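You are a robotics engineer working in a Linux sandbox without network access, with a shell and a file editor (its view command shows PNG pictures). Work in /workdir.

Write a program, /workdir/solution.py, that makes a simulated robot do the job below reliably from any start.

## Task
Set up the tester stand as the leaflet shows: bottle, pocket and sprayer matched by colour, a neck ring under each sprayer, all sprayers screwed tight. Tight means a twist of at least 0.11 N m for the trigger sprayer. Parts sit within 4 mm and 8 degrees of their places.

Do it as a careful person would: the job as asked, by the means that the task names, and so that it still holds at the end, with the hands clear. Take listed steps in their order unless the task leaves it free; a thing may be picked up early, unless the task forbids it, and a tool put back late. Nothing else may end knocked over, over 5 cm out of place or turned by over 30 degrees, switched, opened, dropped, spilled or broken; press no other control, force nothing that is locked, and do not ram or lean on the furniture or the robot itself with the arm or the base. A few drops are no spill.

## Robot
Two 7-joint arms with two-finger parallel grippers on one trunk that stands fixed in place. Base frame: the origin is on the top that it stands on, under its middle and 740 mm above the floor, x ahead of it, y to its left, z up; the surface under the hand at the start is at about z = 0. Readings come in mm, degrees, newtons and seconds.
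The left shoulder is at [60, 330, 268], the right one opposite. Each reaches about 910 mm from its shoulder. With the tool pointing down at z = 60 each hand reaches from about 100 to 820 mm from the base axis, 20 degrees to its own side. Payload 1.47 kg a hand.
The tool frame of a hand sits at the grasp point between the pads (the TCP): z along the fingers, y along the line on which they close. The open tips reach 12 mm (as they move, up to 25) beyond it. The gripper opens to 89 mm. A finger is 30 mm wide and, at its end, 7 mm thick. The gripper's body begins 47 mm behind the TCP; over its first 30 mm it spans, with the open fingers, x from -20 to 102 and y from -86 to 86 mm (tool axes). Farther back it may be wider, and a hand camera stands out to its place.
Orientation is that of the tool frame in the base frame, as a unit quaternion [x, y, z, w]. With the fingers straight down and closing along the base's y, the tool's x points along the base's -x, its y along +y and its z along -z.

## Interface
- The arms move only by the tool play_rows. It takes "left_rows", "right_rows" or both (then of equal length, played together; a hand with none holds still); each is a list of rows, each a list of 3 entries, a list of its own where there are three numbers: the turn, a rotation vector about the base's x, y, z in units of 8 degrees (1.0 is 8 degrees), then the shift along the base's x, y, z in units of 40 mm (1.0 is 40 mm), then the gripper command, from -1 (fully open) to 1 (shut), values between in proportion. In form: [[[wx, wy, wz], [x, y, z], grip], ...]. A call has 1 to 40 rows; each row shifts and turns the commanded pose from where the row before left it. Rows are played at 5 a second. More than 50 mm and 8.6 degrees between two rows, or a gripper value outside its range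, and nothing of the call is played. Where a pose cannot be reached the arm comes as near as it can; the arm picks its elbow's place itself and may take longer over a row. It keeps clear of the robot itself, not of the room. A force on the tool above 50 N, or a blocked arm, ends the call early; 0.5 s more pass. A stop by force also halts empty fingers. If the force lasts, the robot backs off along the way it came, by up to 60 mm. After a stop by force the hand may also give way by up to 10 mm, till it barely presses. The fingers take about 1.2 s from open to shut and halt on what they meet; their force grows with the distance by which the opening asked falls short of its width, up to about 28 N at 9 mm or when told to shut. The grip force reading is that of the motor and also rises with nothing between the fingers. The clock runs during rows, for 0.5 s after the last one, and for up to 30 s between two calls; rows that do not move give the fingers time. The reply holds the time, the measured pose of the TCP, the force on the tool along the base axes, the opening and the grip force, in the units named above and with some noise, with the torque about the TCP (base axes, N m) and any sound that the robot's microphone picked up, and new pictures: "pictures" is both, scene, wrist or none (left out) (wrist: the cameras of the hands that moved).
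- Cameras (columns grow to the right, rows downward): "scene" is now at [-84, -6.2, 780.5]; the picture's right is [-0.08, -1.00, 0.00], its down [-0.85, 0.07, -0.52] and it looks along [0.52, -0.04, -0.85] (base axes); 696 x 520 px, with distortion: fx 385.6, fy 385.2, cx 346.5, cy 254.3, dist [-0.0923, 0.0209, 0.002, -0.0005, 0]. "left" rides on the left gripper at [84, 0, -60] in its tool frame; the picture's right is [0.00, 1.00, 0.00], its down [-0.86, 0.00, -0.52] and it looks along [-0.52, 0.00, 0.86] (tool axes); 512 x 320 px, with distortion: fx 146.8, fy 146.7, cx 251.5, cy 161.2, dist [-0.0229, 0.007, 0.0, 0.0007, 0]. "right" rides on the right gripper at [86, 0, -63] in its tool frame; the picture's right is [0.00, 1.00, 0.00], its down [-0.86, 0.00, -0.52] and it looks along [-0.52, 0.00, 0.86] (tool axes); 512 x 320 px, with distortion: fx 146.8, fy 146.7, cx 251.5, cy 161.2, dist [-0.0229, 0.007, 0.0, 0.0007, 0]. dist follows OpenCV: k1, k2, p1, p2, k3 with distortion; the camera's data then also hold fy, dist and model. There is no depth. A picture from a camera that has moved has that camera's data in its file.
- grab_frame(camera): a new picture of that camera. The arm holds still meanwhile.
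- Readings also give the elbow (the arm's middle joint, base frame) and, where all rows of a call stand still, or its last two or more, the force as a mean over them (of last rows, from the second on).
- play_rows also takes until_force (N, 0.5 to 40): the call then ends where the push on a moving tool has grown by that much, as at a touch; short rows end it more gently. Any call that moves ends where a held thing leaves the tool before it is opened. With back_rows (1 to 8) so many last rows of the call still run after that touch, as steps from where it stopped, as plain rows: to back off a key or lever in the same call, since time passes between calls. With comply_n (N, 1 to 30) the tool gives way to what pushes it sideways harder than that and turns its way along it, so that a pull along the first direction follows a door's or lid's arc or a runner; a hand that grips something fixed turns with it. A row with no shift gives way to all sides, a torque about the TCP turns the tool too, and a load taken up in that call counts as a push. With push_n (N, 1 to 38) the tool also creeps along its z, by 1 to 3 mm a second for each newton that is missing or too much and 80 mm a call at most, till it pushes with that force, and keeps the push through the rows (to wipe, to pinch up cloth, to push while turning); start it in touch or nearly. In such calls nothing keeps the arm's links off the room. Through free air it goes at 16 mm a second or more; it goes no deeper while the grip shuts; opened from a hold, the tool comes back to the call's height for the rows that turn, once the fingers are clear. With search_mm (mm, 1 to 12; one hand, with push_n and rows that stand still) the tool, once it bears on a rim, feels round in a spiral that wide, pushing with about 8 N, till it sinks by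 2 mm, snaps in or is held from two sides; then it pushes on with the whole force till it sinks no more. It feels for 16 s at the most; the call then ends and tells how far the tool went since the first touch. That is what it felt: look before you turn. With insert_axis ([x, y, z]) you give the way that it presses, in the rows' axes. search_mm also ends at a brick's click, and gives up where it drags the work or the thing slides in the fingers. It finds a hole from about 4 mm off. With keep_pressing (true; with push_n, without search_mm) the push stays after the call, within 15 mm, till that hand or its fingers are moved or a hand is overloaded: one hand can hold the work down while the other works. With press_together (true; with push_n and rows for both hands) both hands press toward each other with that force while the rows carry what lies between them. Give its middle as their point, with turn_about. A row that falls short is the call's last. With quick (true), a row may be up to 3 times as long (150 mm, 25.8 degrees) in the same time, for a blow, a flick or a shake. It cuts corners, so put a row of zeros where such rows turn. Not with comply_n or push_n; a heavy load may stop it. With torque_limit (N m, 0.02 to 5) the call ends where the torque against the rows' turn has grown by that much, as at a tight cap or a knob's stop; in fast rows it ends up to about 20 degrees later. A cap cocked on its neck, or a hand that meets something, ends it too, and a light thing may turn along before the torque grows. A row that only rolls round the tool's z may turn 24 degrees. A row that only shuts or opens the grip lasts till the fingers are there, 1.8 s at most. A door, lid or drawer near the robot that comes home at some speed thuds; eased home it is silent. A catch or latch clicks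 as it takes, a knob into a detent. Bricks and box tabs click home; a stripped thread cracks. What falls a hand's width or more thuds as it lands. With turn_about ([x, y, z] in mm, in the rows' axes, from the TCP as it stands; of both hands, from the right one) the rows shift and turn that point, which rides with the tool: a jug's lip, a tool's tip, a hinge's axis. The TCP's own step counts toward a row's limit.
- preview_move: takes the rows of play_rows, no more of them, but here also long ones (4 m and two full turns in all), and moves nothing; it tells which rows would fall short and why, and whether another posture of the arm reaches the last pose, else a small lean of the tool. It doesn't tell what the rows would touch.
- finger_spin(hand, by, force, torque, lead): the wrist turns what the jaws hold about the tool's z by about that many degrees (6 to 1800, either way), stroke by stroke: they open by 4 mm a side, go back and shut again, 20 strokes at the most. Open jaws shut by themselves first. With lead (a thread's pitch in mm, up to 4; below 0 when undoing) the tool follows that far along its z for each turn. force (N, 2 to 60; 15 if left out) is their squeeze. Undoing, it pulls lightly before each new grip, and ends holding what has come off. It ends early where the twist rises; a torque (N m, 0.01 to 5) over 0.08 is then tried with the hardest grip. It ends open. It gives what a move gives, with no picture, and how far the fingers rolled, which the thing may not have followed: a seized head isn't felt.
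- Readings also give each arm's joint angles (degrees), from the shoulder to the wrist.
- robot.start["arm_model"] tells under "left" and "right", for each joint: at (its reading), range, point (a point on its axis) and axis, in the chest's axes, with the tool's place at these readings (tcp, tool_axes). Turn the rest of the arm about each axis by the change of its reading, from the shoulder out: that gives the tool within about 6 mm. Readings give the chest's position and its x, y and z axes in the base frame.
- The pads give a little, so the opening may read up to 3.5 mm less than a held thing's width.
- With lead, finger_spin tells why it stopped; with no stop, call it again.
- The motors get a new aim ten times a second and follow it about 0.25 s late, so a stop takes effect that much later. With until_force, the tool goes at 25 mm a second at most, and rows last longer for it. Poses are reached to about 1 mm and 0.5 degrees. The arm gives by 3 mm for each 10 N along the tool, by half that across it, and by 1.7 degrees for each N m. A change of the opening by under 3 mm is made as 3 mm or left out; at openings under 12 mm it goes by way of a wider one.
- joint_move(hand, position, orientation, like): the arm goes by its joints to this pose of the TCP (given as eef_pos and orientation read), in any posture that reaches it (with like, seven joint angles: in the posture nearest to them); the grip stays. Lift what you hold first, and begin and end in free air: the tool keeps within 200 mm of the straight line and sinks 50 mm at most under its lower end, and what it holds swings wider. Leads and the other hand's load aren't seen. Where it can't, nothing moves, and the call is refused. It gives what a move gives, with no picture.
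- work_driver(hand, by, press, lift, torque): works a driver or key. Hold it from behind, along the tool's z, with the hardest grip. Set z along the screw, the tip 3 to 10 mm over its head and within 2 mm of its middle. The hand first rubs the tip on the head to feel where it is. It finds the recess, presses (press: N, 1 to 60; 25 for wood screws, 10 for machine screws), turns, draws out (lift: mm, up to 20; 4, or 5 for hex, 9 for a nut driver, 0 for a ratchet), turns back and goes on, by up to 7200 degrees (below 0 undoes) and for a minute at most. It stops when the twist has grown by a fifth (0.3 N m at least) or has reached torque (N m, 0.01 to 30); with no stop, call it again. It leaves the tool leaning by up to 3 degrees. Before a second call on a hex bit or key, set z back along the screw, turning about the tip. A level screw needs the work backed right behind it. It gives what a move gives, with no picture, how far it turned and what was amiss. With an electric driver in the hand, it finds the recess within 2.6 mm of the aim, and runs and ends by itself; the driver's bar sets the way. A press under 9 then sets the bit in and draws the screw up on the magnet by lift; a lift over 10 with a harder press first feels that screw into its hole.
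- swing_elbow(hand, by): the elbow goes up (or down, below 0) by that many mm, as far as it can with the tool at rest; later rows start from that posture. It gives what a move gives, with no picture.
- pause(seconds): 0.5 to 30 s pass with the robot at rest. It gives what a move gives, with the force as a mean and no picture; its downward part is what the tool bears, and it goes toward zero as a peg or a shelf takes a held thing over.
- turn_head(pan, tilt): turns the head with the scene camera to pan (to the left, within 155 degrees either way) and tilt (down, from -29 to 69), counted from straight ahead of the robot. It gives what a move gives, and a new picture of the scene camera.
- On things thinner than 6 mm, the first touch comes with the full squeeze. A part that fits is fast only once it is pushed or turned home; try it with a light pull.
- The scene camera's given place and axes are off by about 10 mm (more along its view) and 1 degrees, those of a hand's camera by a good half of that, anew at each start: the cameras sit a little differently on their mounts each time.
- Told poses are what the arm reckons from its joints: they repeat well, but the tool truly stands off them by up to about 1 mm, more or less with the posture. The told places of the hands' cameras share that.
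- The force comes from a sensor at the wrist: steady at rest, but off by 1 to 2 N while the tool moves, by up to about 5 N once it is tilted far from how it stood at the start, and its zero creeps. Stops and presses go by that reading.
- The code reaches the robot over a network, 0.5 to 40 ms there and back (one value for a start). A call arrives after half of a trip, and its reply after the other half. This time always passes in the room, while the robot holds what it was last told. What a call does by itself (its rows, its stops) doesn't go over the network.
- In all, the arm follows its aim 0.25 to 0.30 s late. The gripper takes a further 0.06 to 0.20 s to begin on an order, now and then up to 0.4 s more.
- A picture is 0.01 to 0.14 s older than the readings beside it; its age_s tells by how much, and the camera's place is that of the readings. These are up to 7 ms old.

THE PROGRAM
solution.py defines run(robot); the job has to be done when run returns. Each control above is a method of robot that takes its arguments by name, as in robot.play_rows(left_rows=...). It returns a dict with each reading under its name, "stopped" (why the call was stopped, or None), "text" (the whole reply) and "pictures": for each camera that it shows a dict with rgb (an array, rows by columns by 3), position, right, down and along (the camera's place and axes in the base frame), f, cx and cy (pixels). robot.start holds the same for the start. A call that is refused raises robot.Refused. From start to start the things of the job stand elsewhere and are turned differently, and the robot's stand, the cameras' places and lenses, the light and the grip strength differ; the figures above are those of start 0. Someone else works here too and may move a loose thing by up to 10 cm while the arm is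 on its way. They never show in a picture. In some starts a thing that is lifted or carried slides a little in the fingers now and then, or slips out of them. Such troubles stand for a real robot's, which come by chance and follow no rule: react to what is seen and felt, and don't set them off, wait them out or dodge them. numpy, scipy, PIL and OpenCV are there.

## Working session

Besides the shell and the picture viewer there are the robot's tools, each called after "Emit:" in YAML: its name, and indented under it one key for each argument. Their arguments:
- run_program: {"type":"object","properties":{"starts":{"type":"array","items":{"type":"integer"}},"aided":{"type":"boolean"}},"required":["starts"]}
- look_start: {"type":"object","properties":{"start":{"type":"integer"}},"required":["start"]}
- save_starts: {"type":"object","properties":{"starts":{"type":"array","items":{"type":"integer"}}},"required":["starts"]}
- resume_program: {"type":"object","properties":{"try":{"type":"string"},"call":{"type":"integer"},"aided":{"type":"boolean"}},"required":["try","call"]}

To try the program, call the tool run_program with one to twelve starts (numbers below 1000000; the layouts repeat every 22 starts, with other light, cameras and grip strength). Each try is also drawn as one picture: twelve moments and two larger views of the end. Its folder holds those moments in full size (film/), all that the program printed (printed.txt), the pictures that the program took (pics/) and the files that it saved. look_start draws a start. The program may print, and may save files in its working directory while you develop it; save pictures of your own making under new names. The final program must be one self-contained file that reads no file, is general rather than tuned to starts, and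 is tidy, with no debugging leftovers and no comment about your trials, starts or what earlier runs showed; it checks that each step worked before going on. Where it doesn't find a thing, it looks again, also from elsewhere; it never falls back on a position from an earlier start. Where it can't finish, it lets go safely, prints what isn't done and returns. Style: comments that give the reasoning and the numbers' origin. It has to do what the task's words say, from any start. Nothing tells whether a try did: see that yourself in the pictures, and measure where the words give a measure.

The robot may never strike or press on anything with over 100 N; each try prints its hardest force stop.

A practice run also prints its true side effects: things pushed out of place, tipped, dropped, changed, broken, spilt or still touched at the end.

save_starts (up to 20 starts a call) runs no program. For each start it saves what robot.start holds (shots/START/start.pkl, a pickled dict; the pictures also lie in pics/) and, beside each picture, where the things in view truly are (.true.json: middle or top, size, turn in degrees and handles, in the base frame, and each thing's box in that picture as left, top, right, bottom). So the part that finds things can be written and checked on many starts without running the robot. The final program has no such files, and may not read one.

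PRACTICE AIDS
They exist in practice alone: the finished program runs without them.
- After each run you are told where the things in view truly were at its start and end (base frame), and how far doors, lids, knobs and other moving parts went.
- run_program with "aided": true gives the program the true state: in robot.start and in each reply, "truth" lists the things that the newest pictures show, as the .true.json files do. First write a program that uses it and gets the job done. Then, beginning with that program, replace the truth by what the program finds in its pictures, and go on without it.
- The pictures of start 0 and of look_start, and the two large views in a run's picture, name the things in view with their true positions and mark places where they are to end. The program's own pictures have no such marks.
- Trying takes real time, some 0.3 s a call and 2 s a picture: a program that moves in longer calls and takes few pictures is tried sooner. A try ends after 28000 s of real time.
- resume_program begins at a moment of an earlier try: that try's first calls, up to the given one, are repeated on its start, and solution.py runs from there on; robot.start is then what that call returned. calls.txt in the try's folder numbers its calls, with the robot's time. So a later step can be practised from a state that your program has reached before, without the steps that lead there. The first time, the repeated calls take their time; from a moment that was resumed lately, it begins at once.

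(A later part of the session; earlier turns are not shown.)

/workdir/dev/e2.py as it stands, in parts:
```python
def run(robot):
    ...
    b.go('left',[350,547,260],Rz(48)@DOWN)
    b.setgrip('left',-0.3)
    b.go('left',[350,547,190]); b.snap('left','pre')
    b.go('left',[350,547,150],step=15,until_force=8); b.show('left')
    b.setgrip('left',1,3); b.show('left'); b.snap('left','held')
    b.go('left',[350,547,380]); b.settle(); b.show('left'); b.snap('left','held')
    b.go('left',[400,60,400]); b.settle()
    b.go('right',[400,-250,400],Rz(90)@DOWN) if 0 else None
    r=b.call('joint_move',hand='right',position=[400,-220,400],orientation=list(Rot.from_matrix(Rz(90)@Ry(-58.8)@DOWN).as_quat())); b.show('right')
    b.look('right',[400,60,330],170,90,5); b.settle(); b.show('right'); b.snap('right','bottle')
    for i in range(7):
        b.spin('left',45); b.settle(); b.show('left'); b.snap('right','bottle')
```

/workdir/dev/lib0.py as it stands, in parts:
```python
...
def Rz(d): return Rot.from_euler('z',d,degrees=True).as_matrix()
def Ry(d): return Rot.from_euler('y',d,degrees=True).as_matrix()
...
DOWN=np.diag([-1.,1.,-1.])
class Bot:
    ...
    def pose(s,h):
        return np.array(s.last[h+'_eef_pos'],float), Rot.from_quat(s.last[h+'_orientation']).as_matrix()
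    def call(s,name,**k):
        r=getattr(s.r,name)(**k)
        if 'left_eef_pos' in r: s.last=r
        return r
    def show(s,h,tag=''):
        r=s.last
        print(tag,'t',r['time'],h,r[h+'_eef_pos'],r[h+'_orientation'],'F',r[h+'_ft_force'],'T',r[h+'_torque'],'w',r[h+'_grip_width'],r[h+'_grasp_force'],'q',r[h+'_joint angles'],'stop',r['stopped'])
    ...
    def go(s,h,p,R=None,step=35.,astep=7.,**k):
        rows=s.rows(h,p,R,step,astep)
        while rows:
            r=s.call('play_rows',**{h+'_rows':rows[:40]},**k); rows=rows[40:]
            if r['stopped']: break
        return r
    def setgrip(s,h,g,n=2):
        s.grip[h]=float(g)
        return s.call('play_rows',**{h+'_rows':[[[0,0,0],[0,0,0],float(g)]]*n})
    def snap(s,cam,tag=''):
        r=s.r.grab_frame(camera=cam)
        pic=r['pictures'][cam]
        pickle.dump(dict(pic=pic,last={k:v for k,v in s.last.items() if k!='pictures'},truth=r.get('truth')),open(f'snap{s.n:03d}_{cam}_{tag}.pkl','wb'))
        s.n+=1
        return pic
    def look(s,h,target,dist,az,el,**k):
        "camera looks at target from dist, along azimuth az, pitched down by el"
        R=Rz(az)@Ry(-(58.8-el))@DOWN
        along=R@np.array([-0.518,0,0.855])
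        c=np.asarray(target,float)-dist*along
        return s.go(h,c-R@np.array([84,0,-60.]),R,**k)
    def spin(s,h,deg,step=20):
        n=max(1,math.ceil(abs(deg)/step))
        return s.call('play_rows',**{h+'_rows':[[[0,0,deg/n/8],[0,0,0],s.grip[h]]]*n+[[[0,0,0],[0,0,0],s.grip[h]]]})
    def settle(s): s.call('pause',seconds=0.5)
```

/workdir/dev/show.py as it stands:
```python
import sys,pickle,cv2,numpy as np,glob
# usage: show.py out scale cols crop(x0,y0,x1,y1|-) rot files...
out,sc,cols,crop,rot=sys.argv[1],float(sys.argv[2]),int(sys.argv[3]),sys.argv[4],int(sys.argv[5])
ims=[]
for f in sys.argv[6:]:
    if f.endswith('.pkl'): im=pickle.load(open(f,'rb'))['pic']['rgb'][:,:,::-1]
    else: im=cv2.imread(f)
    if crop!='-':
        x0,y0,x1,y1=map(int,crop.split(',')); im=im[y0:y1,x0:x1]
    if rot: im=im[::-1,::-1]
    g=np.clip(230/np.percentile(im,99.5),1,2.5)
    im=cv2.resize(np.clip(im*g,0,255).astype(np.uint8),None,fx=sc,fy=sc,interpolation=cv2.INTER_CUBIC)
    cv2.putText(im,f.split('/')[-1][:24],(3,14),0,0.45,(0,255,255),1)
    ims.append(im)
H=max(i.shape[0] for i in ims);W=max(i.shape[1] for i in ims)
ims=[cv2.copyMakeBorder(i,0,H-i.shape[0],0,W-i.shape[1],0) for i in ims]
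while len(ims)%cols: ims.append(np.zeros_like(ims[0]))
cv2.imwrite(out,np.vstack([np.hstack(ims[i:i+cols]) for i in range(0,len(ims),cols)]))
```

View /workdir/v/a.png

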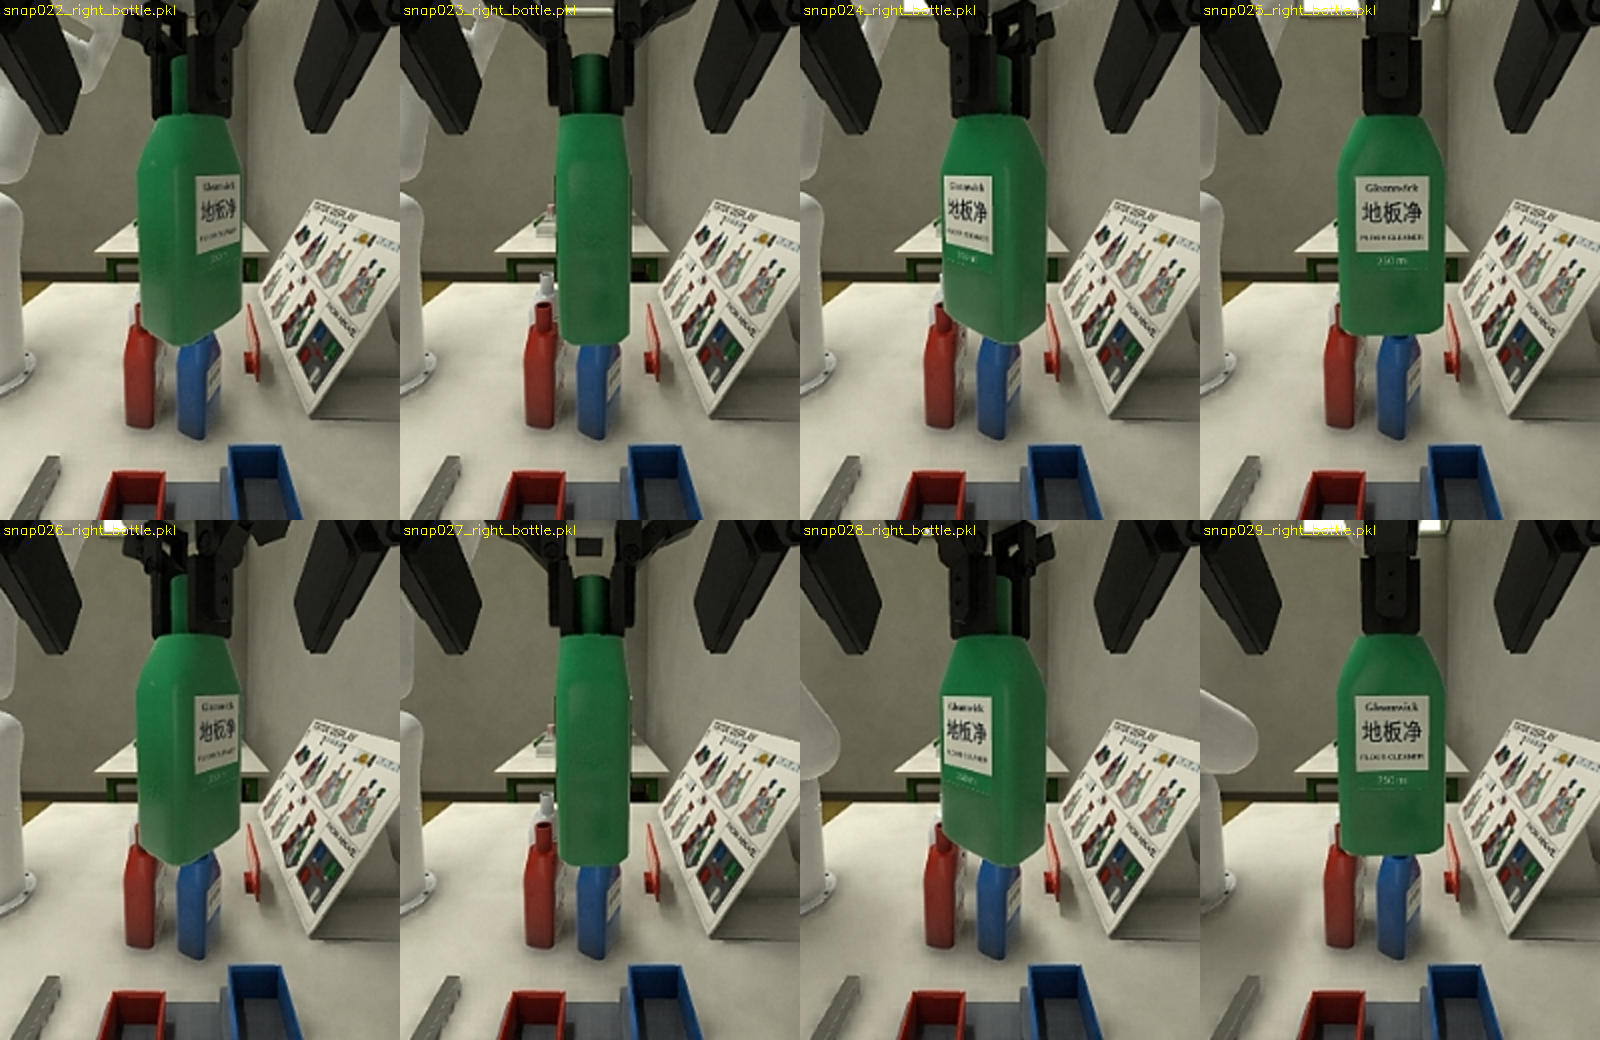

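View /workdir/v/b.png

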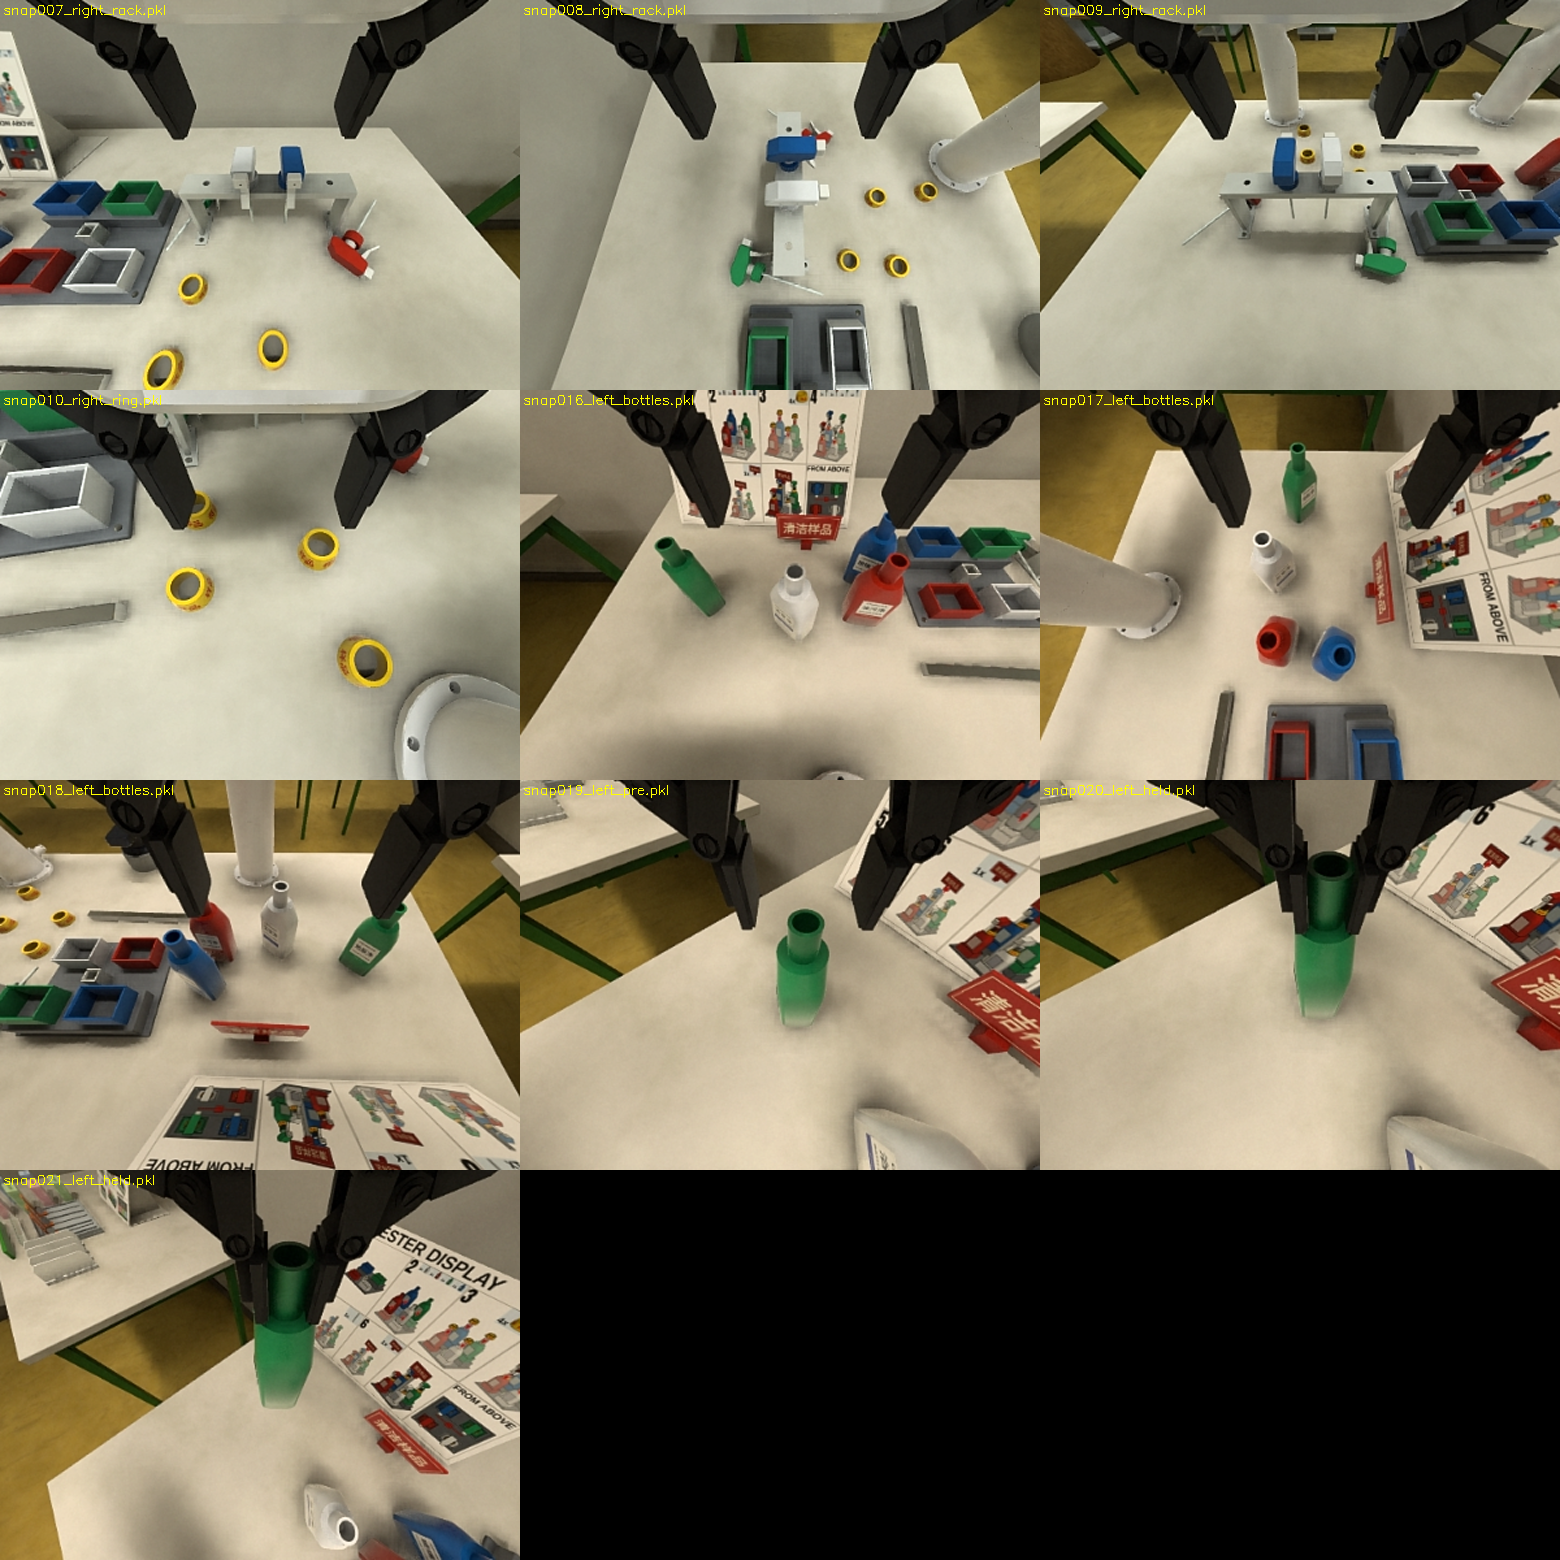

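```bash
cd /workdir; R=runs/005_start20; python3 dev/show.py v/a.png 3.6 2 145,70,365,250 1 $R/snap00[0145]*
```

```text
(no output)
```

View /workdir/v/a.png

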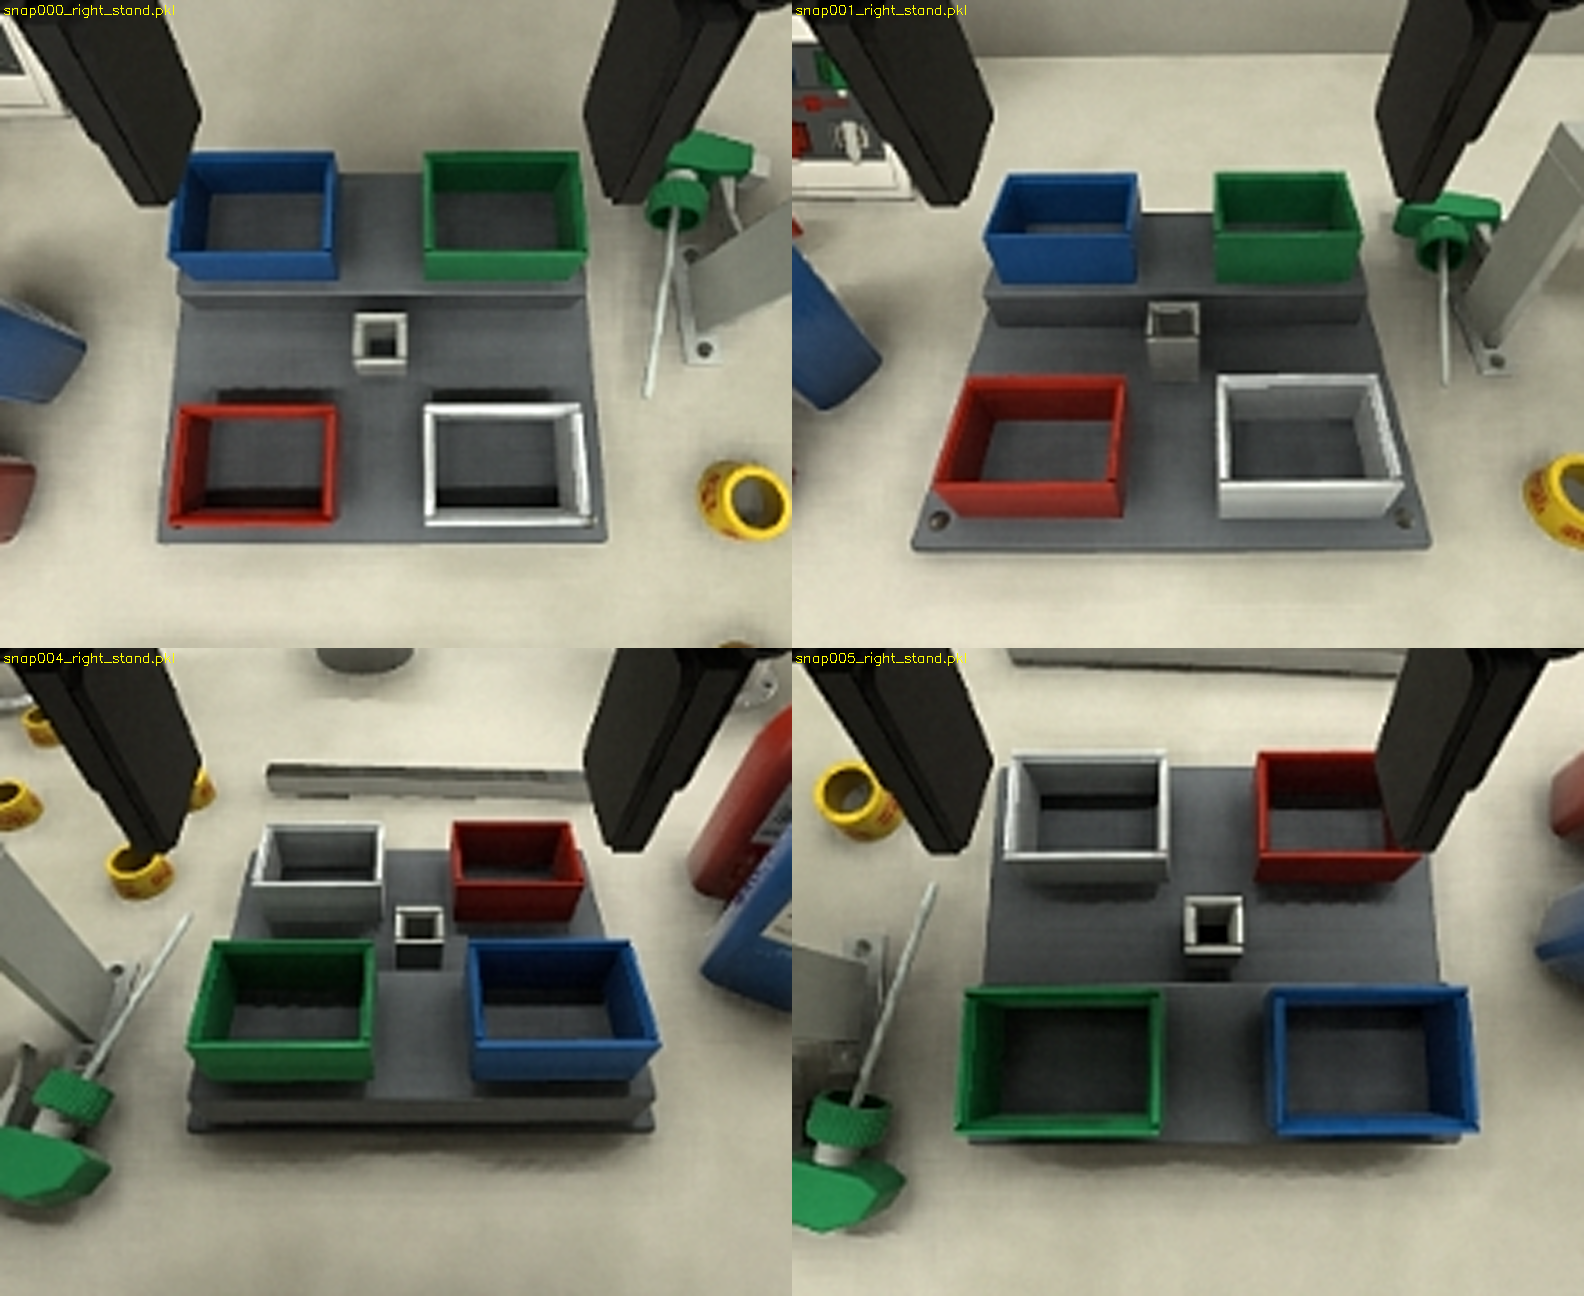

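```bash
cd /workdir; cat > dev/vis0.py <<'EOF'
import numpy as np, cv2, pickle, math, glob
from scipy.spatial.transform import Rotation as Rot
from scipy.optimize import least_squares
def unit(v):
    v=np.asarray(v,float); return v/np.maximum(np.linalg.norm(v,axis=-1,keepdims=True),1e-12)
def rot(*v): return Rot.from_rotvec(v,degrees=True).as_matrix()
def T(p=(0,0,0),R=None):
    M=np.eye(4); M[:3,3]=p
    if R is not None: M[:3,:3]=R
    return M
def ap(M,P): return np.asarray(P,float)@M[:3,:3].T+M[:3,3]
def delta(v): return T(v[:3],rot(*v[3:6]))
class View:
    def __init__(s,f):
        d=pickle.load(open(f,'rb')); p=d['pic']; s.d=d; s.f=f
        s.cam=f.split('/')[-1].split('_')[1]
        R=np.array([p['right'],p['down'],p['along']],float).T
        u,_,vt=np.linalg.svd(R); s.T0=T(p['position'],u@vt); s.T=s.T0
        s.K=np.array([p['f'],p['fy']]); s.c=np.array([p['cx'],p['cy']]); s.dist=np.array(p['dist'],float)
        s.rgb=p['rgb']; s.img=s.rgb.astype(np.float32)
    def hand(s,h):
        l=s.d['last']; return T(l[h+'_eef_pos'],Rot.from_quat(l[h+'_orientation']).as_matrix())
    def project(s,P,M=None):
        M=s.T if M is None else M
        C=(np.asarray(P,float)-M[:3,3])@M[:3,:3]
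        z=np.maximum(C[...,2],1e-3); x=np.clip(C[...,0]/z,-3,3); y=np.clip(C[...,1]/z,-3,3)
        k1,k2,p1,p2,k3=s.dist; r=x*x+y*y; g=1+r*(k1+r*(k2+r*k3))
        return np.stack([x*g+2*p1*x*y+p2*(r+2*x*x),y*g+p1*(r+2*y*y)+2*p2*x*y],-1)*s.K+s.c
    def rays(s,uv):
        K=np.array([[s.K[0],0,s.c[0]],[0,s.K[1],s.c[1]],[0,0,1]])
        n=cv2.undistortPoints(np.asarray(uv,float).reshape(-1,1,2),K,s.dist).reshape(-1,2)
        return np.c_[n,np.ones(len(n))]@s.T[:3,:3].T
    def on_plane(s,uv,z,n=(0,0,1)):
        d=s.rays(uv); o=s.T[:3,3]; n=np.asarray(n,float); return o+d*((z-o@n)/(d@n))[:,None]
def rect(a,b,z,x=0,y=0): return np.array([[x+a/2,y-b/2,z],[x+a/2,y+b/2,z],[x-a/2,y+b/2,z],[x-a/2,y-b/2,z]],float)
def circ(d,z,n=24,x=0,y=0):
    t=np.arange(n)*2*np.pi/n; return np.c_[x+d/2*np.cos(t),y+d/2*np.sin(t),np.full(n,z)]
def rrect(a,b,r,z,n=6):
    o=[]
    for q,(sx,sy) in enumerate([(1,1),(-1,1),(-1,-1),(1,-1)]):
        t=(q+np.linspace(0,1,n))*np.pi/2
        o.append(np.c_[sx*(a/2-r)+r*np.cos(t),sy*(b/2-r)+r*np.sin(t),np.full(n,z)])
    return np.vstack(o)
def solid(*rings):
    rings=[np.asarray(r,float) for r in rings]
    return np.array([np.broadcast_to(rings[0].mean(0),rings[0].shape)]+rings+[np.broadcast_to(rings[-1].mean(0),rings[0].shape)])
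def box(a,b,z0,z1,x=0,y=0): return solid(rect(a,b,z0,x,y),rect(a,b,z1,x,y))
def verts(parts): return np.vstack([p.reshape(-1,3) for p in parts])
class Mesh:
    def __init__(s,parts):
        s.V=verts(parts); Q=[];E=[];o=0;nf=0
        for p in parts:
            K,M=p.shape[:2]; v=o+np.arange(K*M).reshape(K,M); w=np.roll(v,-1,1)
            f=nf+np.arange((K-1)*M).reshape(K-1,M)
            Q.append(np.stack([v[:-1],w[:-1],w[1:],v[1:]],-1).reshape(-1,4))
            E.append(np.stack([v[1:-1],w[1:-1],f[:-1],f[1:]],-1).reshape(-1,4))
            E.append(np.stack([v[:-1],v[1:],np.roll(f,1,1),f],-1).reshape(-1,4))
            o+=K*M; nf+=(K-1)*M
        s.Q=np.vstack(Q); s.E=np.vstack(E); q=s.V[s.Q]
        s.N=unit(np.cross(q[:,2]-q[:,0],q[:,3]-q[:,1])); s.C=q.mean(1)
        s.sharp=(s.N[s.E[:,2]]*s.N[s.E[:,3]]).sum(1)<0.8
    def samples(s,view,step=2.0):
        o=view.T[:3,3]; front=((o-s.C)*s.N).sum(1)>0
        a,b=front[s.E[:,2]],front[s.E[:,3]]; k=np.flatnonzero((a!=b)|(a&b&s.sharp))
        A,B=s.V[s.E[k,0]],s.V[s.E[k,1]]
        L=np.linalg.norm(view.project(A)-view.project(B),axis=1)
        n=np.where(L>0.3,np.clip(np.round(L/step),1,80),0).astype(int)
        e=np.repeat(k,n); t=np.concatenate([(np.arange(m)+.5)/m for m in n if m]) if n.sum() else np.zeros(0)
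        P=s.V[s.E[e,0]]*(1-t[:,None])+s.V[s.E[e,1]]*t[:,None]
        q=s.V[s.Q[front]]-o; N=s.N[front]; d=P-o
        side=np.cross(np.roll(q,-1,1),q)
        ins=np.ones((len(P),len(q)),bool)
        for i in range(4): ins&=d@side[:,i].T>=0
        i,j=np.nonzero(ins); tt=(q[j].mean(1)*N[j]).sum(1)/np.minimum((d[i]*N[j]).sum(1),-1e-9)
        hid=np.zeros(len(P),bool); hid[i[(1-tt)*np.linalg.norm(d[i],axis=1)>1.5]]=True
        uv=view.project(P); H,W=view.img.shape[:2]
        ok=~hid&(uv[:,0]>4)&(uv[:,1]>4)&(uv[:,0]<W-5)&(uv[:,1]<H-5)&(d@view.T[:3,2]>20)
        e,t,P,uv=e[ok],t[ok],P[ok],uv[ok]
        tg=unit(view.project(P+0.1*unit(s.V[s.E[e,1]]-s.V[s.E[e,0]]))-uv)
        return e,t,uv,np.c_[-tg[:,1],tg[:,0]],(a!=b)[np.searchsorted(np.arange(len(s.E)),e)]
def search(view,uv,nr,reach):
    s=np.arange(-reach-1,reach+1.01,0.25); tg=np.c_[nr[:,1],-nr[:,0]]; prof=0
    for k in (-1,0,1):
        p=(uv[:,None]+nr[:,None]*s[None,:,None]+k*tg[:,None]).astype(np.float32)
        prof=prof+cv2.remap(view.img,p[...,0],p[...,1],cv2.INTER_CUBIC,borderMode=cv2.BORDER_REPLICATE)/3
    g=np.linalg.norm(prof[:,4:]-prof[:,:-4],axis=2); s=s[2:-2]
    pk=np.zeros_like(g,bool); pk[:,1:-1]=(g[:,1:-1]>=g[:,:-2])&(g[:,1:-1]>g[:,2:])
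    sc=np.where(pk,np.sqrt(g)*np.exp(-0.5*(s/(0.7*reach))**2),0); j=np.clip(sc.argmax(1),1,len(s)-2); i=np.arange(len(j))
    a,b,c=g[i,j-1],g[i,j],g[i,j+1]; off=s[j]+0.25*np.clip(0.5*(a-c)/np.minimum(a-2*b+c,-1e-6),-1,1)
    return off,np.where(sc.max(1)>0,np.clip((b-5)/20,0,1),0)
def setcal(views,P):
    for v in views: v.T=v.T0@delta([P.get(f'{v.cam}{i}',0) for i in range(6)])
def fit(build,P,free,views,reaches=(4,3,2,2,1.5,1.5),prior=0.05,mask=True,sil=False):
    P=dict(P)
    for k in free: P.setdefault(k,0.)
    x0=np.array([P[k] for k in free],float); x=x0.copy()
    for reach in reaches:
        setcal(views,P); obs=[]
        for v in views:
            m=Mesh(build(P,v)); e,t,uv,nr,si=m.samples(v)
            if not len(e): continue
            off,w=search(v,uv,nr,reach)
            if sil: w=w*si
            if mask:
                dark=cv2.dilate(cv2.morphologyEx((v.img.max(2)<42).astype(np.uint8),cv2.MORPH_OPEN,np.ones((7,7))),np.ones((9,9)))
                w=w*(dark[uv[:,1].astype(int),uv[:,0].astype(int)]==0)
            obs.append((v,m.E[e,0],m.E[e,1],t[:,None],uv+nr*off[:,None],nr,w))
        def res(x):
            Q=dict(P); Q.update(zip(free,x)); setcal(views,Q); r=[]
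            for v,a,b,t,tg,nr,w in obs:
                V=verts(build(Q,v)); r.append(((v.project(V[a]*(1-t)+V[b]*t)-tg)*nr).sum(1))
            return np.concatenate(r)
        W=np.concatenate([o[-1] for o in obs]); r=res(x)
        J=np.array([(res(x+0.01*np.eye(len(x))[i])-r)/0.01 for i in range(len(x))]).T
        dx=np.zeros(len(x))
        for _ in range(6):
            w=W/(1+((r+J@dx)/(0.3*reach))**2)
            A=(J.T*w)@J+prior*np.eye(len(x)); dx=-np.linalg.solve(A,(J.T*w)@r+prior*(x-x0))
        x=x+dx; P.update(zip(free,x))
    setcal(views,P)
    print('rms',np.sqrt((w*(r+J@dx)**2).sum()/w.sum()),'n',w.sum())
    sd=0.5*np.sqrt(np.diag(np.linalg.inv(A)))
    print(' '.join(f'{k}={P[k]:.2f}' + (f'(±{s:.1f})' if s>.3 else '') for k,s in zip(free,sd)))
    return P
def draw(out,build,P,views,cols=3,size=500,pad=8):
    setcal(views,P); ims=[]
    for v in views:
        e,t,uv,nr,si=Mesh(build(P,v)).samples(v,1.0)
        if not len(e): continue
        c=(uv.min(0)+uv.max(0))/2; h=(uv.max(0)-uv.min(0)).max()/2+pad; k=size/2/h
        g=np.clip(230/np.percentile(v.rgb,99.5),1,2.5)
        im=cv2.warpAffine(np.clip(v.img[:,:,::-1]*g,0,255).astype(np.uint8),np.array([[-k,0,size/2+k*c[0]],[0,-k,size/2+k*c[1]]]),(size,size),flags=cv2.INTER_CUBIC)
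        for p in size/2-k*(uv-c): cv2.circle(im,(int(p[0]*16),int(p[1]*16)),12,(255,0,255),-1,cv2.LINE_AA,4)
        cv2.putText(im,v.f.split('/')[-1][:20],(3,14),0,0.45,(0,255,255),1); ims.append(im)
    while len(ims)%cols: ims.append(np.zeros_like(ims[0]))
    cv2.imwrite(out,np.vstack([np.hstack(ims[i:i+cols]) for i in range(0,len(ims),cols)]))
def tri(obs):
    A=0;b=0
    for v,uv in obs:
        d=unit(v.rays([uv])[0]); M=np.eye(3)-np.outer(d,d); A=A+M; b=b+M@v.T[:3,3]
    return np.linalg.solve(A,b)
def load(pat): return [View(f) for f in sorted(glob.glob(pat))]
EOF
cat > dev/m1.py <<'EOF'
from vis0 import *
V=load('/workdir/runs/005_start20/snap*stand*')
def px(i,x,y):
    k={0:0,1:1,4:2,5:3}[i]; x-=792*(k%2); y-=648*(k//2)
    return V[i],(364.5-(x+.5)/3.6,249.5-(y+.5)/3.6)
pts={'wFL':[px(0,423,526),px(1,1217,489),px(4,383,822),px(5,1168,749)],
'wBR':[px(0,584,402),px(1,1377,374),px(4,252,886),px(5,1002,864)],
'rFR':[px(0,339,524),px(1,1125,488),px(4,452,822),px(5,1256,751)],
'gBR':[px(0,580,152),px(1,1348,172),px(4,187,1050),px(5,955,1137)],
'gFL':[px(0,423,253),px(1,1214,238),px(4,375,940),px(5,1163,988)],
'bBR':[px(0,336,152),px(1,1137,173),px(4,471,1050),px(5,1271,1137)],
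'sFL':[px(0,353,369),px(1,1146,340),px(4,444,906),px(5,1244,896)],
'sBR':[px(0,407,312),px(1,1198,301),px(4,395,940),px(5,1183,953)],
'plFR':[px(0,608,539),px(1,1432,543),px(4,248,850),px(5,998,768)],
'riFR':[px(0,585,292),px(1,1367,295),px(5,965,983)],
}
for k,o in pts.items():
    p=tri(o); print(k,p.round(1),[np.round(v.project(p)-uv,1) for v,uv in o])
EOF
cd dev; python3 m1.py
```

```text
wFL [318.8  29.5  41.3] [array([-1.9,  0.2]), array([-2.5, -0. ]), array([-1.6,  0.1]), array([-1.8, -0.1])]
wBR [372.5 -43.   41.2] [array([-0.6,  0.4]), array([-1.4,  0.3]), array([-0.6, -0.5]), array([-1.4,  0.5])]
rFR [319.3  67.9  41.4] [array([-0.5, -0.1]), array([-0.5,  0. ]), array([-0., -0.]), array([-0.9,  0.1])]
gBR [483.7 -42.1  70.9] [array([-1.2,  0.4]), array([-0.3, -0.1]), array([-0.9,  0.2]), array([-1.1, -0.2])]
gFL [431.7  29.9  70.9] [array([-1.8, -0.7]), array([-1.5,  0.6]), array([-2. , -0.2]), array([-1.8, -0.1])]
bBR [483.1  69.1  70.2] [array([-1.9,  0.1]), array([-2.2, -0.3]), array([-2.8,  0.3]), array([-2.9,  0.2])]
sFL [388.   62.1  44.2] [array([-1.3,  0.9]), array([-1.4, -0.6]), array([-1.1,  0.2]), array([-1.6,  0.4])]
sBR [413.   37.1  45.9] [array([-1.4, -0.2]), array([-1.8,  0.4]), array([-1.3, -0.4]), array([-2.1,  0.5])]
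plFR [308.5 -62.    7.9] [array([-1.4,  0.1]), array([-1.9,  0.2]), array([-1.5, -0.4]), array([-0.9, -0.1])]
riFR [425.7 -51.4  37.8] [array([-1.8, -0.2]), array([-1.9,  0.9]), array([-4.7, -0.3])]
```

```bash
cd /workdir/dev; cat > m1.py <<'EOF'
from vis0 import *
V=load('/workdir/runs/005_start20/snap*stand*')
def pocket(a,b,z0,h,x,y,wall,lip,lh):
    return np.array([rect(a+2*wall,b+2*wall,z0,x,y),rect(a+2*wall,b+2*wall,z0+h-lh,x,y),rect(a+2*lip,b+2*lip,z0+h,x,y),rect(a,b,z0+h-lh,x,y),rect(a,b,z0,x,y)])
def pocket2(a,b,z0,h,x,y,wall):
    return np.array([rect(a,b,z0,x,y),rect(a+2*wall,b+2*wall,z0,x,y),rect(a+2*wall,b+2*wall,z0+h,x,y),rect(a,b,z0+h,x,y),rect(a,b,z0,x,y),rect(a+.01,b+.01,z0,x,y)])
def stand(P,v):
    g=P.get
    parts=[box(g('pa'),g('pb'),0,g('ph'),g('px')),box(g('ra'),g('rb'),g('ph'),g('rh'),g('rx'))]
    for sy in (1,-1):
        parts.append(pocket2(g('a'),g('b'),g('ph'),g('h'),-g('dx'),sy*g('dy'),g('w')))
        parts.append(pocket2(g('a'),g('b'),g('rh'),g('h'),g('dx'),sy*g('dy'),g('w')))
    parts.append(pocket2(g('sa'),g('sa'),g('ph'),g('sh'),g('sx'),0,g('sw')))
    M=T([g('X'),g('Y'),g('Z')],rot(0,0,g('yaw')))
    return [ap(M,p) for p in parts]
if __name__=='__main__':
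    P=dict(pa=184,pb=224,ph=8,px=0,ra=64,rb=204,rh=38,rx=56,a=46,b=66,h=33,dx=56,dy=55,w=3.3,sa=17,sh=37,sx=0,sw=3.5,X=400,Y=50,Z=0,yaw=0)
    cal=[f'{c}{i}' for c in ('left','right') for i in range(6)]
    P=fit(stand,P,cal+['X','Y','yaw'],V,(6,5,4,3,2))
    P=fit(stand,P,cal+[k for k in P if k not in cal and k!='Z'],V,(3,2,2,1.5,1.5,1.2))
    pickle.dump(P,open('P20.pkl','wb'))
    draw('../v/a.png',stand,P,[V[i] for i in (0,1,2,4,5,8)],size=520)
EOF
time python3 m1.py
```

```text
rms 0.49228613683267536 n 3716.545739559214
left0=5.86 left1=6.81 left2=10.21 left3=0.71 left4=0.62 left5=-1.59 right0=-5.92 right1=-0.79 right2=0.10 right3=-0.18 right4=0.70 right5=-1.09 X=400.42 Y=49.03 yaw=1.41
rms 0.24184590771240402 n 4512.410851691682
left0=8.03 left1=-0.06 left2=5.83(±0.5) left3=-0.41 left4=0.21 left5=-1.02 right0=-5.66 right1=-0.65 right2=-3.85(±0.5) right3=-0.04 right4=0.58 right5=-0.55 pa=193.35(±0.4) pb=227.47(±0.4) ph=4.71 px=-0.79 ra=68.21 rb=207.00(±0.4) rh=34.66 rx=57.50 a=50.95 b=72.49 h=35.99 dx=57.15 dy=57.23 w=0.03 sa=18.53 sh=38.05 sx=-1.02 sw=3.24 X=401.39 Y=49.26 yaw=0.85
real	0m6.428s
user	0m7.105s
sys	0m0.203s
```

View /workdir/v/a.png

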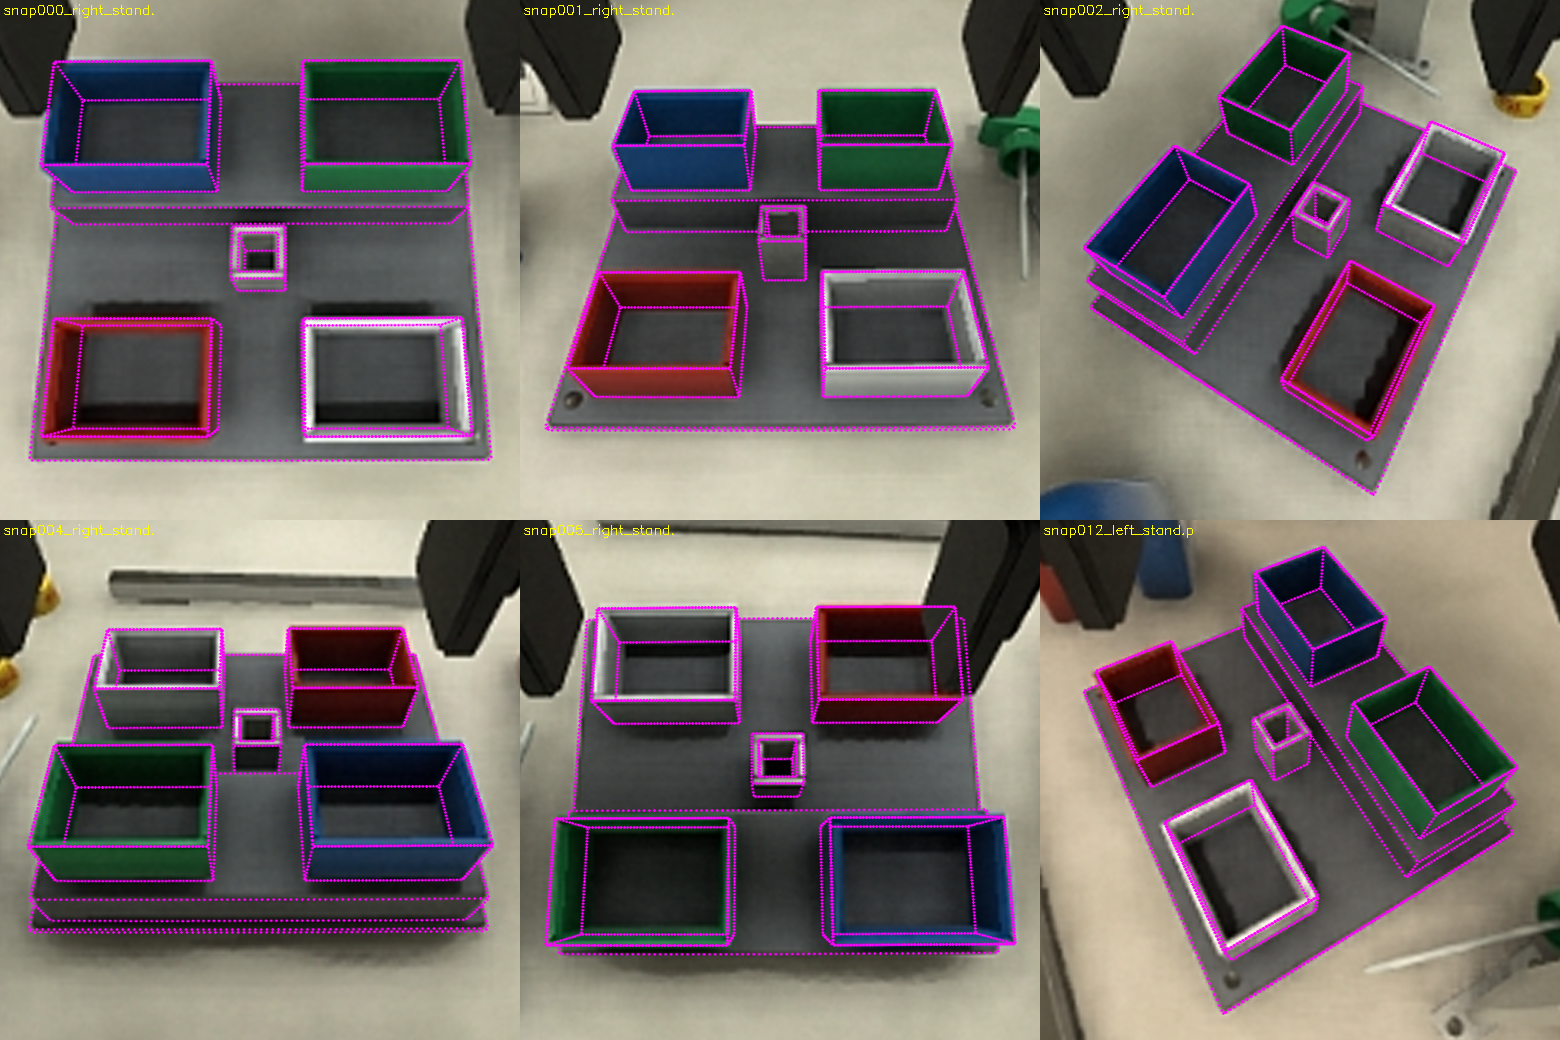

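```bash
cd /workdir; sed -n 70,82p runs/005_start20/calls.txt | tr '\n' ';'; cat >> dev/lib0.py <<'EOF'
    def truth(s,name):
        print('   truth',[(t['centre'],t['yaw'],t['tilt']) for t in s.last.get('truth',[]) if name in t['name']])
    def jm(s,h,p,R,like=None):
        k={} if like is None else dict(like=list(map(float,like)))
        r=s.call('joint_move',hand=h,position=list(map(float,p)),orientation=list(Rot.from_matrix(R).as_quat()),**k); s.show(h,'jm'); return r
EOF
cat > dev/e3.py <<'EOF'
def run(robot):
    b=Bot(robot); b.grip['left']=1
    b.go('left',[459.2,-6.4,380],Rz(90.85)@DOWN)
    b.go('left',[459.2,-6.4,232]); b.settle(); b.snap('left','above')
    b.go('left',[459.2,-6.4,170],until_force=6); b.show('left'); b.snap('left','in'); b.settle(); b.truth('bottle')
    b.setgrip('left',-0.2); b.truth('bottle')
    b.go('left',[459.2,-6.4,280]); b.snap('left','out');b.settle(); b.truth('bottle')
    b.go('left',[400,300,380])
    # ring
    b.go('right',[234,-126,200],Rz(-20)@DOWN); b.setgrip('right',-0.35)
    b.go('right',[234,-126,60]); b.settle(); b.snap('right','ringpre')
    b.go('right',[234,-126,24],until_force=6); b.show('right')
    b.setgrip('right',0.3,3); b.show('right'); b.snap('right','ringheld')
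    b.go('right',[234,-126,300]); b.settle(); b.snap('right','ringheld'); b.settle(); b.truth('ring')
    b.go('right',[400,0,400],Rz(0)@DOWN)
    b.jm('left',[400,250,400],Rz(-90)@Ry(-58.8)@DOWN)
    b.look('left',[400,0,385],150,-90,5); b.settle(); b.show('left'); b.snap('left','ring')
    b.spin('right',-90); b.settle(); b.snap('left','ring')
    b.go('left',[400,250,400])
    b.go('right',[459.2,-6.4,230]); b.settle(); b.snap('right','ringabove')
    b.go('right',[459.2,-6.4,170],until_force=4); b.show('right'); b.snap('right','ringon'); b.settle(); b.truth('ring')
    b.setgrip('right',-0.3); b.go('right',[459.2,-6.4,280]); b.snap('right','ringout'); b.settle(); b.truth('ring')
    # sprayer
    b.go('right',[430,-280,280],DOWN); b.go('right',[430,-280,215]); b.settle(); b.snap('right','sprpre')
    b.go('right',[430,-280,172],until_force=6); b.show('right')
    b.setgrip('right',1,3); b.show('right'); b.snap('right','sprheld')
    b.go('right',[430,-280,330],step=25); b.settle(); b.snap('right','sprheld'); b.settle(); b.truth('sprayer')
    b.go('right',[430,-280,420]); b.go('right',[400,-20,420])
    b.look('left',[400,-20,385],150,-90,5); b.settle(); b.show('left'); b.snap('left','spr')
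    for i in range(6):
        b.spin('right',-45); b.settle(); b.show('right'); b.snap('left','spr')
    b.spin('right',90)
    b.look('left',[400,-20,380],160,-90,-15); b.settle(); b.show('left'); b.snap('left','spr')
    b.spin('right',90); b.settle();b.snap('left','spr')
    b.truth('sprayer')
EOF
cat dev/lib0.py dev/e3.py > solution.py
```

```text
70 101.4 s play_rows;71 101.4 s grab_frame;72 103.5 s play_rows;73 104.5 s pause;74 104.6 s grab_frame;75 108.1 s play_rows;76 109.2 s pause;77 113.7 s joint_move;78 115.7 s play_rows;79 116.7 s pause;80 116.7 s grab_frame;81 118.1 s play_rows;82 119.1 s pause;
```

Emit:
resume_program:
  try: "runs/005_start20"
  call: 73
  aided: true

```text
start 20: the program ran to its end; ended at 200 s after 84 calls; force stops 4, the hardest at 77 N; side effects: ts sprayer blue is still touched; picture: runs/006_start20/film.png
truly, at the start (base frame, mm): spray bottle middle [403.0, 251.0, 80.0], turned 62.0 degrees; neck ring middle [234.0, -126.0, 9.0], turned 41.0 degrees; spray bottle middle [350.0, 547.0, 80.0], turned 48.0 degrees; neck ring middle [253.0, -256.0, 9.0], turned 77.0 degrees; spray bottle middle [326.0, 266.0, 80.0], turned -100.0 degrees; neck ring middle [322.0, -137.0, 9.0], turned -58.0 degrees; spray bottle middle [310.0, 386.0, 80.0], turned 47.0 degrees; neck ring middle [146.0, -267.0, 9.0], turned -51.0 degrees; square post middle [228.0, 60.0, 8.0], turned -101.0 degrees; tester sign middle [494.0, 357.0, 45.0], turned -93.0 degrees; trigger sprayer middle [422.0, -280.0, 96.0], turned -90.0 degrees; trigger sprayer middle [449.0, -116.0, 18.0], turned 163.0 degrees; trigger sprayer middle [415.0, -424.0, 15.0], turned -131.0 degrees; trigger sprayer middle [422.0, -220.0, 96.0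], turned -90.0 degrees
truly, at the end (base frame, mm): spray bottle middle [403.0, 251.0, 80.0], turned 62.0 degrees; neck ring middle [348.0, -93.0, 18.0], turned 68.0 degrees; spray bottle middle [459.0, -8.0, 118.0], turned 91.0 degrees; neck ring middle [253.0, -256.0, 9.0], turned 77.0 degrees; spray bottle middle [326.0, 266.0, 80.0], turned -100.0 degrees; neck ring middle [318.0, -142.0, 9.0], turned -59.0 degrees; spray bottle middle [310.0, 386.0, 80.0], turned 47.0 degrees; neck ring middle [146.0, -267.0, 9.0], turned -51.0 degrees; square post middle [228.0, 60.0, 8.0], turned -101.0 degrees; trigger sprayer middle [389.0, 7.0, 350.0], turned -160.0 degrees; trigger sprayer middle [445.0, -130.0, 18.0], turned 177.0 degrees; trigger sprayer middle [415.0, -424.0, 15.0], turned -131.0 degrees; trigger sprayer middle [422.0, -220.0, 96.0], turned -90.0 degrees
 by as much as was asked (hand on the other arm); the commanded pose now lies on the row's line, as far along as the tool got
   truth [([398.0, 33.0, 345.0], -13.0, 12), ([253.0, -256.0, 9.0], 77.0, 0), ([322.0, -137.0, 9.0], -58.0, 0), ([146.0, -267.0, 9.0], -51.0, 0)]
   truth [([348.0, -93.0, 18.0], 68.0, 100), ([253.0, -256.0, 9.0], 77.0, 0), ([318.0, -142.0, 9.0], -59.0, 0), ([146.0, -267.0, 9.0], -51.0, 0)]
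 t 166.0 right [430.6, -281.0, 171.6] [0.003, 1.0, -0.003, 0.01] F [-0.3, -0.2, -0.4] T [0.03, -0.03, 0.03] w 57.7 0.0 q [74.8, -33.5, -62.2, 140.6, -34.9, 60.5, -144.1] stop None
 t 168.0 right [430.3, -280.4, 171.7] [0.003, 1.0, -0.003, 0.01] F [-0.2, -0.2, -0.4] T [0.04, -0.01, 0.03] w 26.0 28.0 q [74.9, -33.5, -62.1, 140.7, -34.9, 60.5, -144.0] stop None
   truth [([422.0, -279.0, 254.0], -90.0, 0), ([445.0, -130.0, 18.0], 177.0, 94), ([415.0, -424.0, 15.0], -131.0, 90), ([422.0, -220.0, 96.0], -90.0, 0)]
 t 177.4 left [399.8, 31.2, 430.7] [0.63, 0.632, -0.319, 0.319] F [-0.3, 0.0, 0.4] T [0.09, -0.05, 0.04] w 53.5 0.1 q [112.9, 54.1, -132.4, 121.0, 91.2, 117.5, 81.4] stop None
 t 179.9 right [400.7, -21.6, 419.6] [0.383, 0.924, -0.007, 0.009] F [-0.6, -3.3, -0.9] T [0.03, 0.02, 0.12] w 26.0 27.5 q [80.8, -0.6, -37.6, 85.7, -1.6, 95.1, -91.9] stop None
 t 182.2 right [392.4, -16.0, 422.8] [0.681, 0.732, 0.013, 0.013] F [-21.0, -8.4, 1.8] T [0.72, -1.63, 2.04] w 26.0 28.0 q [79.8, -3.2, -34.1, 88.1, -3.2, 92.9, -48.7] stop None
 t 184.4 right [374.3, -5.6, 424.0] [0.786, 0.616, 0.041, 0.025] F [-1.9, -2.7, -1.6] T [-0.06, -0.02, 0.07] w 26.0 28.2 q [80.0, -7.0, -29.1, 92.3, -7.3, 89.9, -25.5] stop None
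 t 187.4 right [374.9, -5.1, 424.8] [0.961, 0.272, 0.026, 0.039] F [-0.2, 0.1, -0.4] T [-0.03, -0.02, 0.02] w 26.0 27.9 q [75.9, -2.5, -26.0, 87.2, -6.5, 95.0, 17.6] stop None
 t 190.3 right [363.5, 0.2, 425.0] [0.995, -0.085, 0.024, 0.042] F [-25.2, -3.5, 0.6] T [0.12, -1.0, 1.57] w 26.0 28.1 q [74.1, -0.6, -23.6, 84.6, -5.2, 98.3, 59.7] stop None
 t 192.7 right [375.3, -5.2, 424.1] [0.872, -0.487, -0.008, 0.046] F [0.0, -0.3, -0.6] T [0.03, 0.01, 0.02] w 26.0 28.0 q [70.4, 3.9, -25.8, 79.3, 1.1, 102.6, 103.1] stop None
 t 196.7 left [400.1, 53.4, 401.9] [0.565, 0.567, -0.425, 0.422] F [0.2, 0.1, 0.6] T [0.14, -0.02, -0.02] w 53.5 0.1 q [115.7, 48.5, -129.9, 136.9, 101.6, 117.7, 70.5] stop None
   truth [([389.0, 7.0, 350.0], -160.0, 6), ([445.0, -130.0, 18.0], 177.0, 94), ([415.0, -424.0, 15.0], -131.0, 90), ([422.0, -220.0, 96.0], -90.0, 0)]
```

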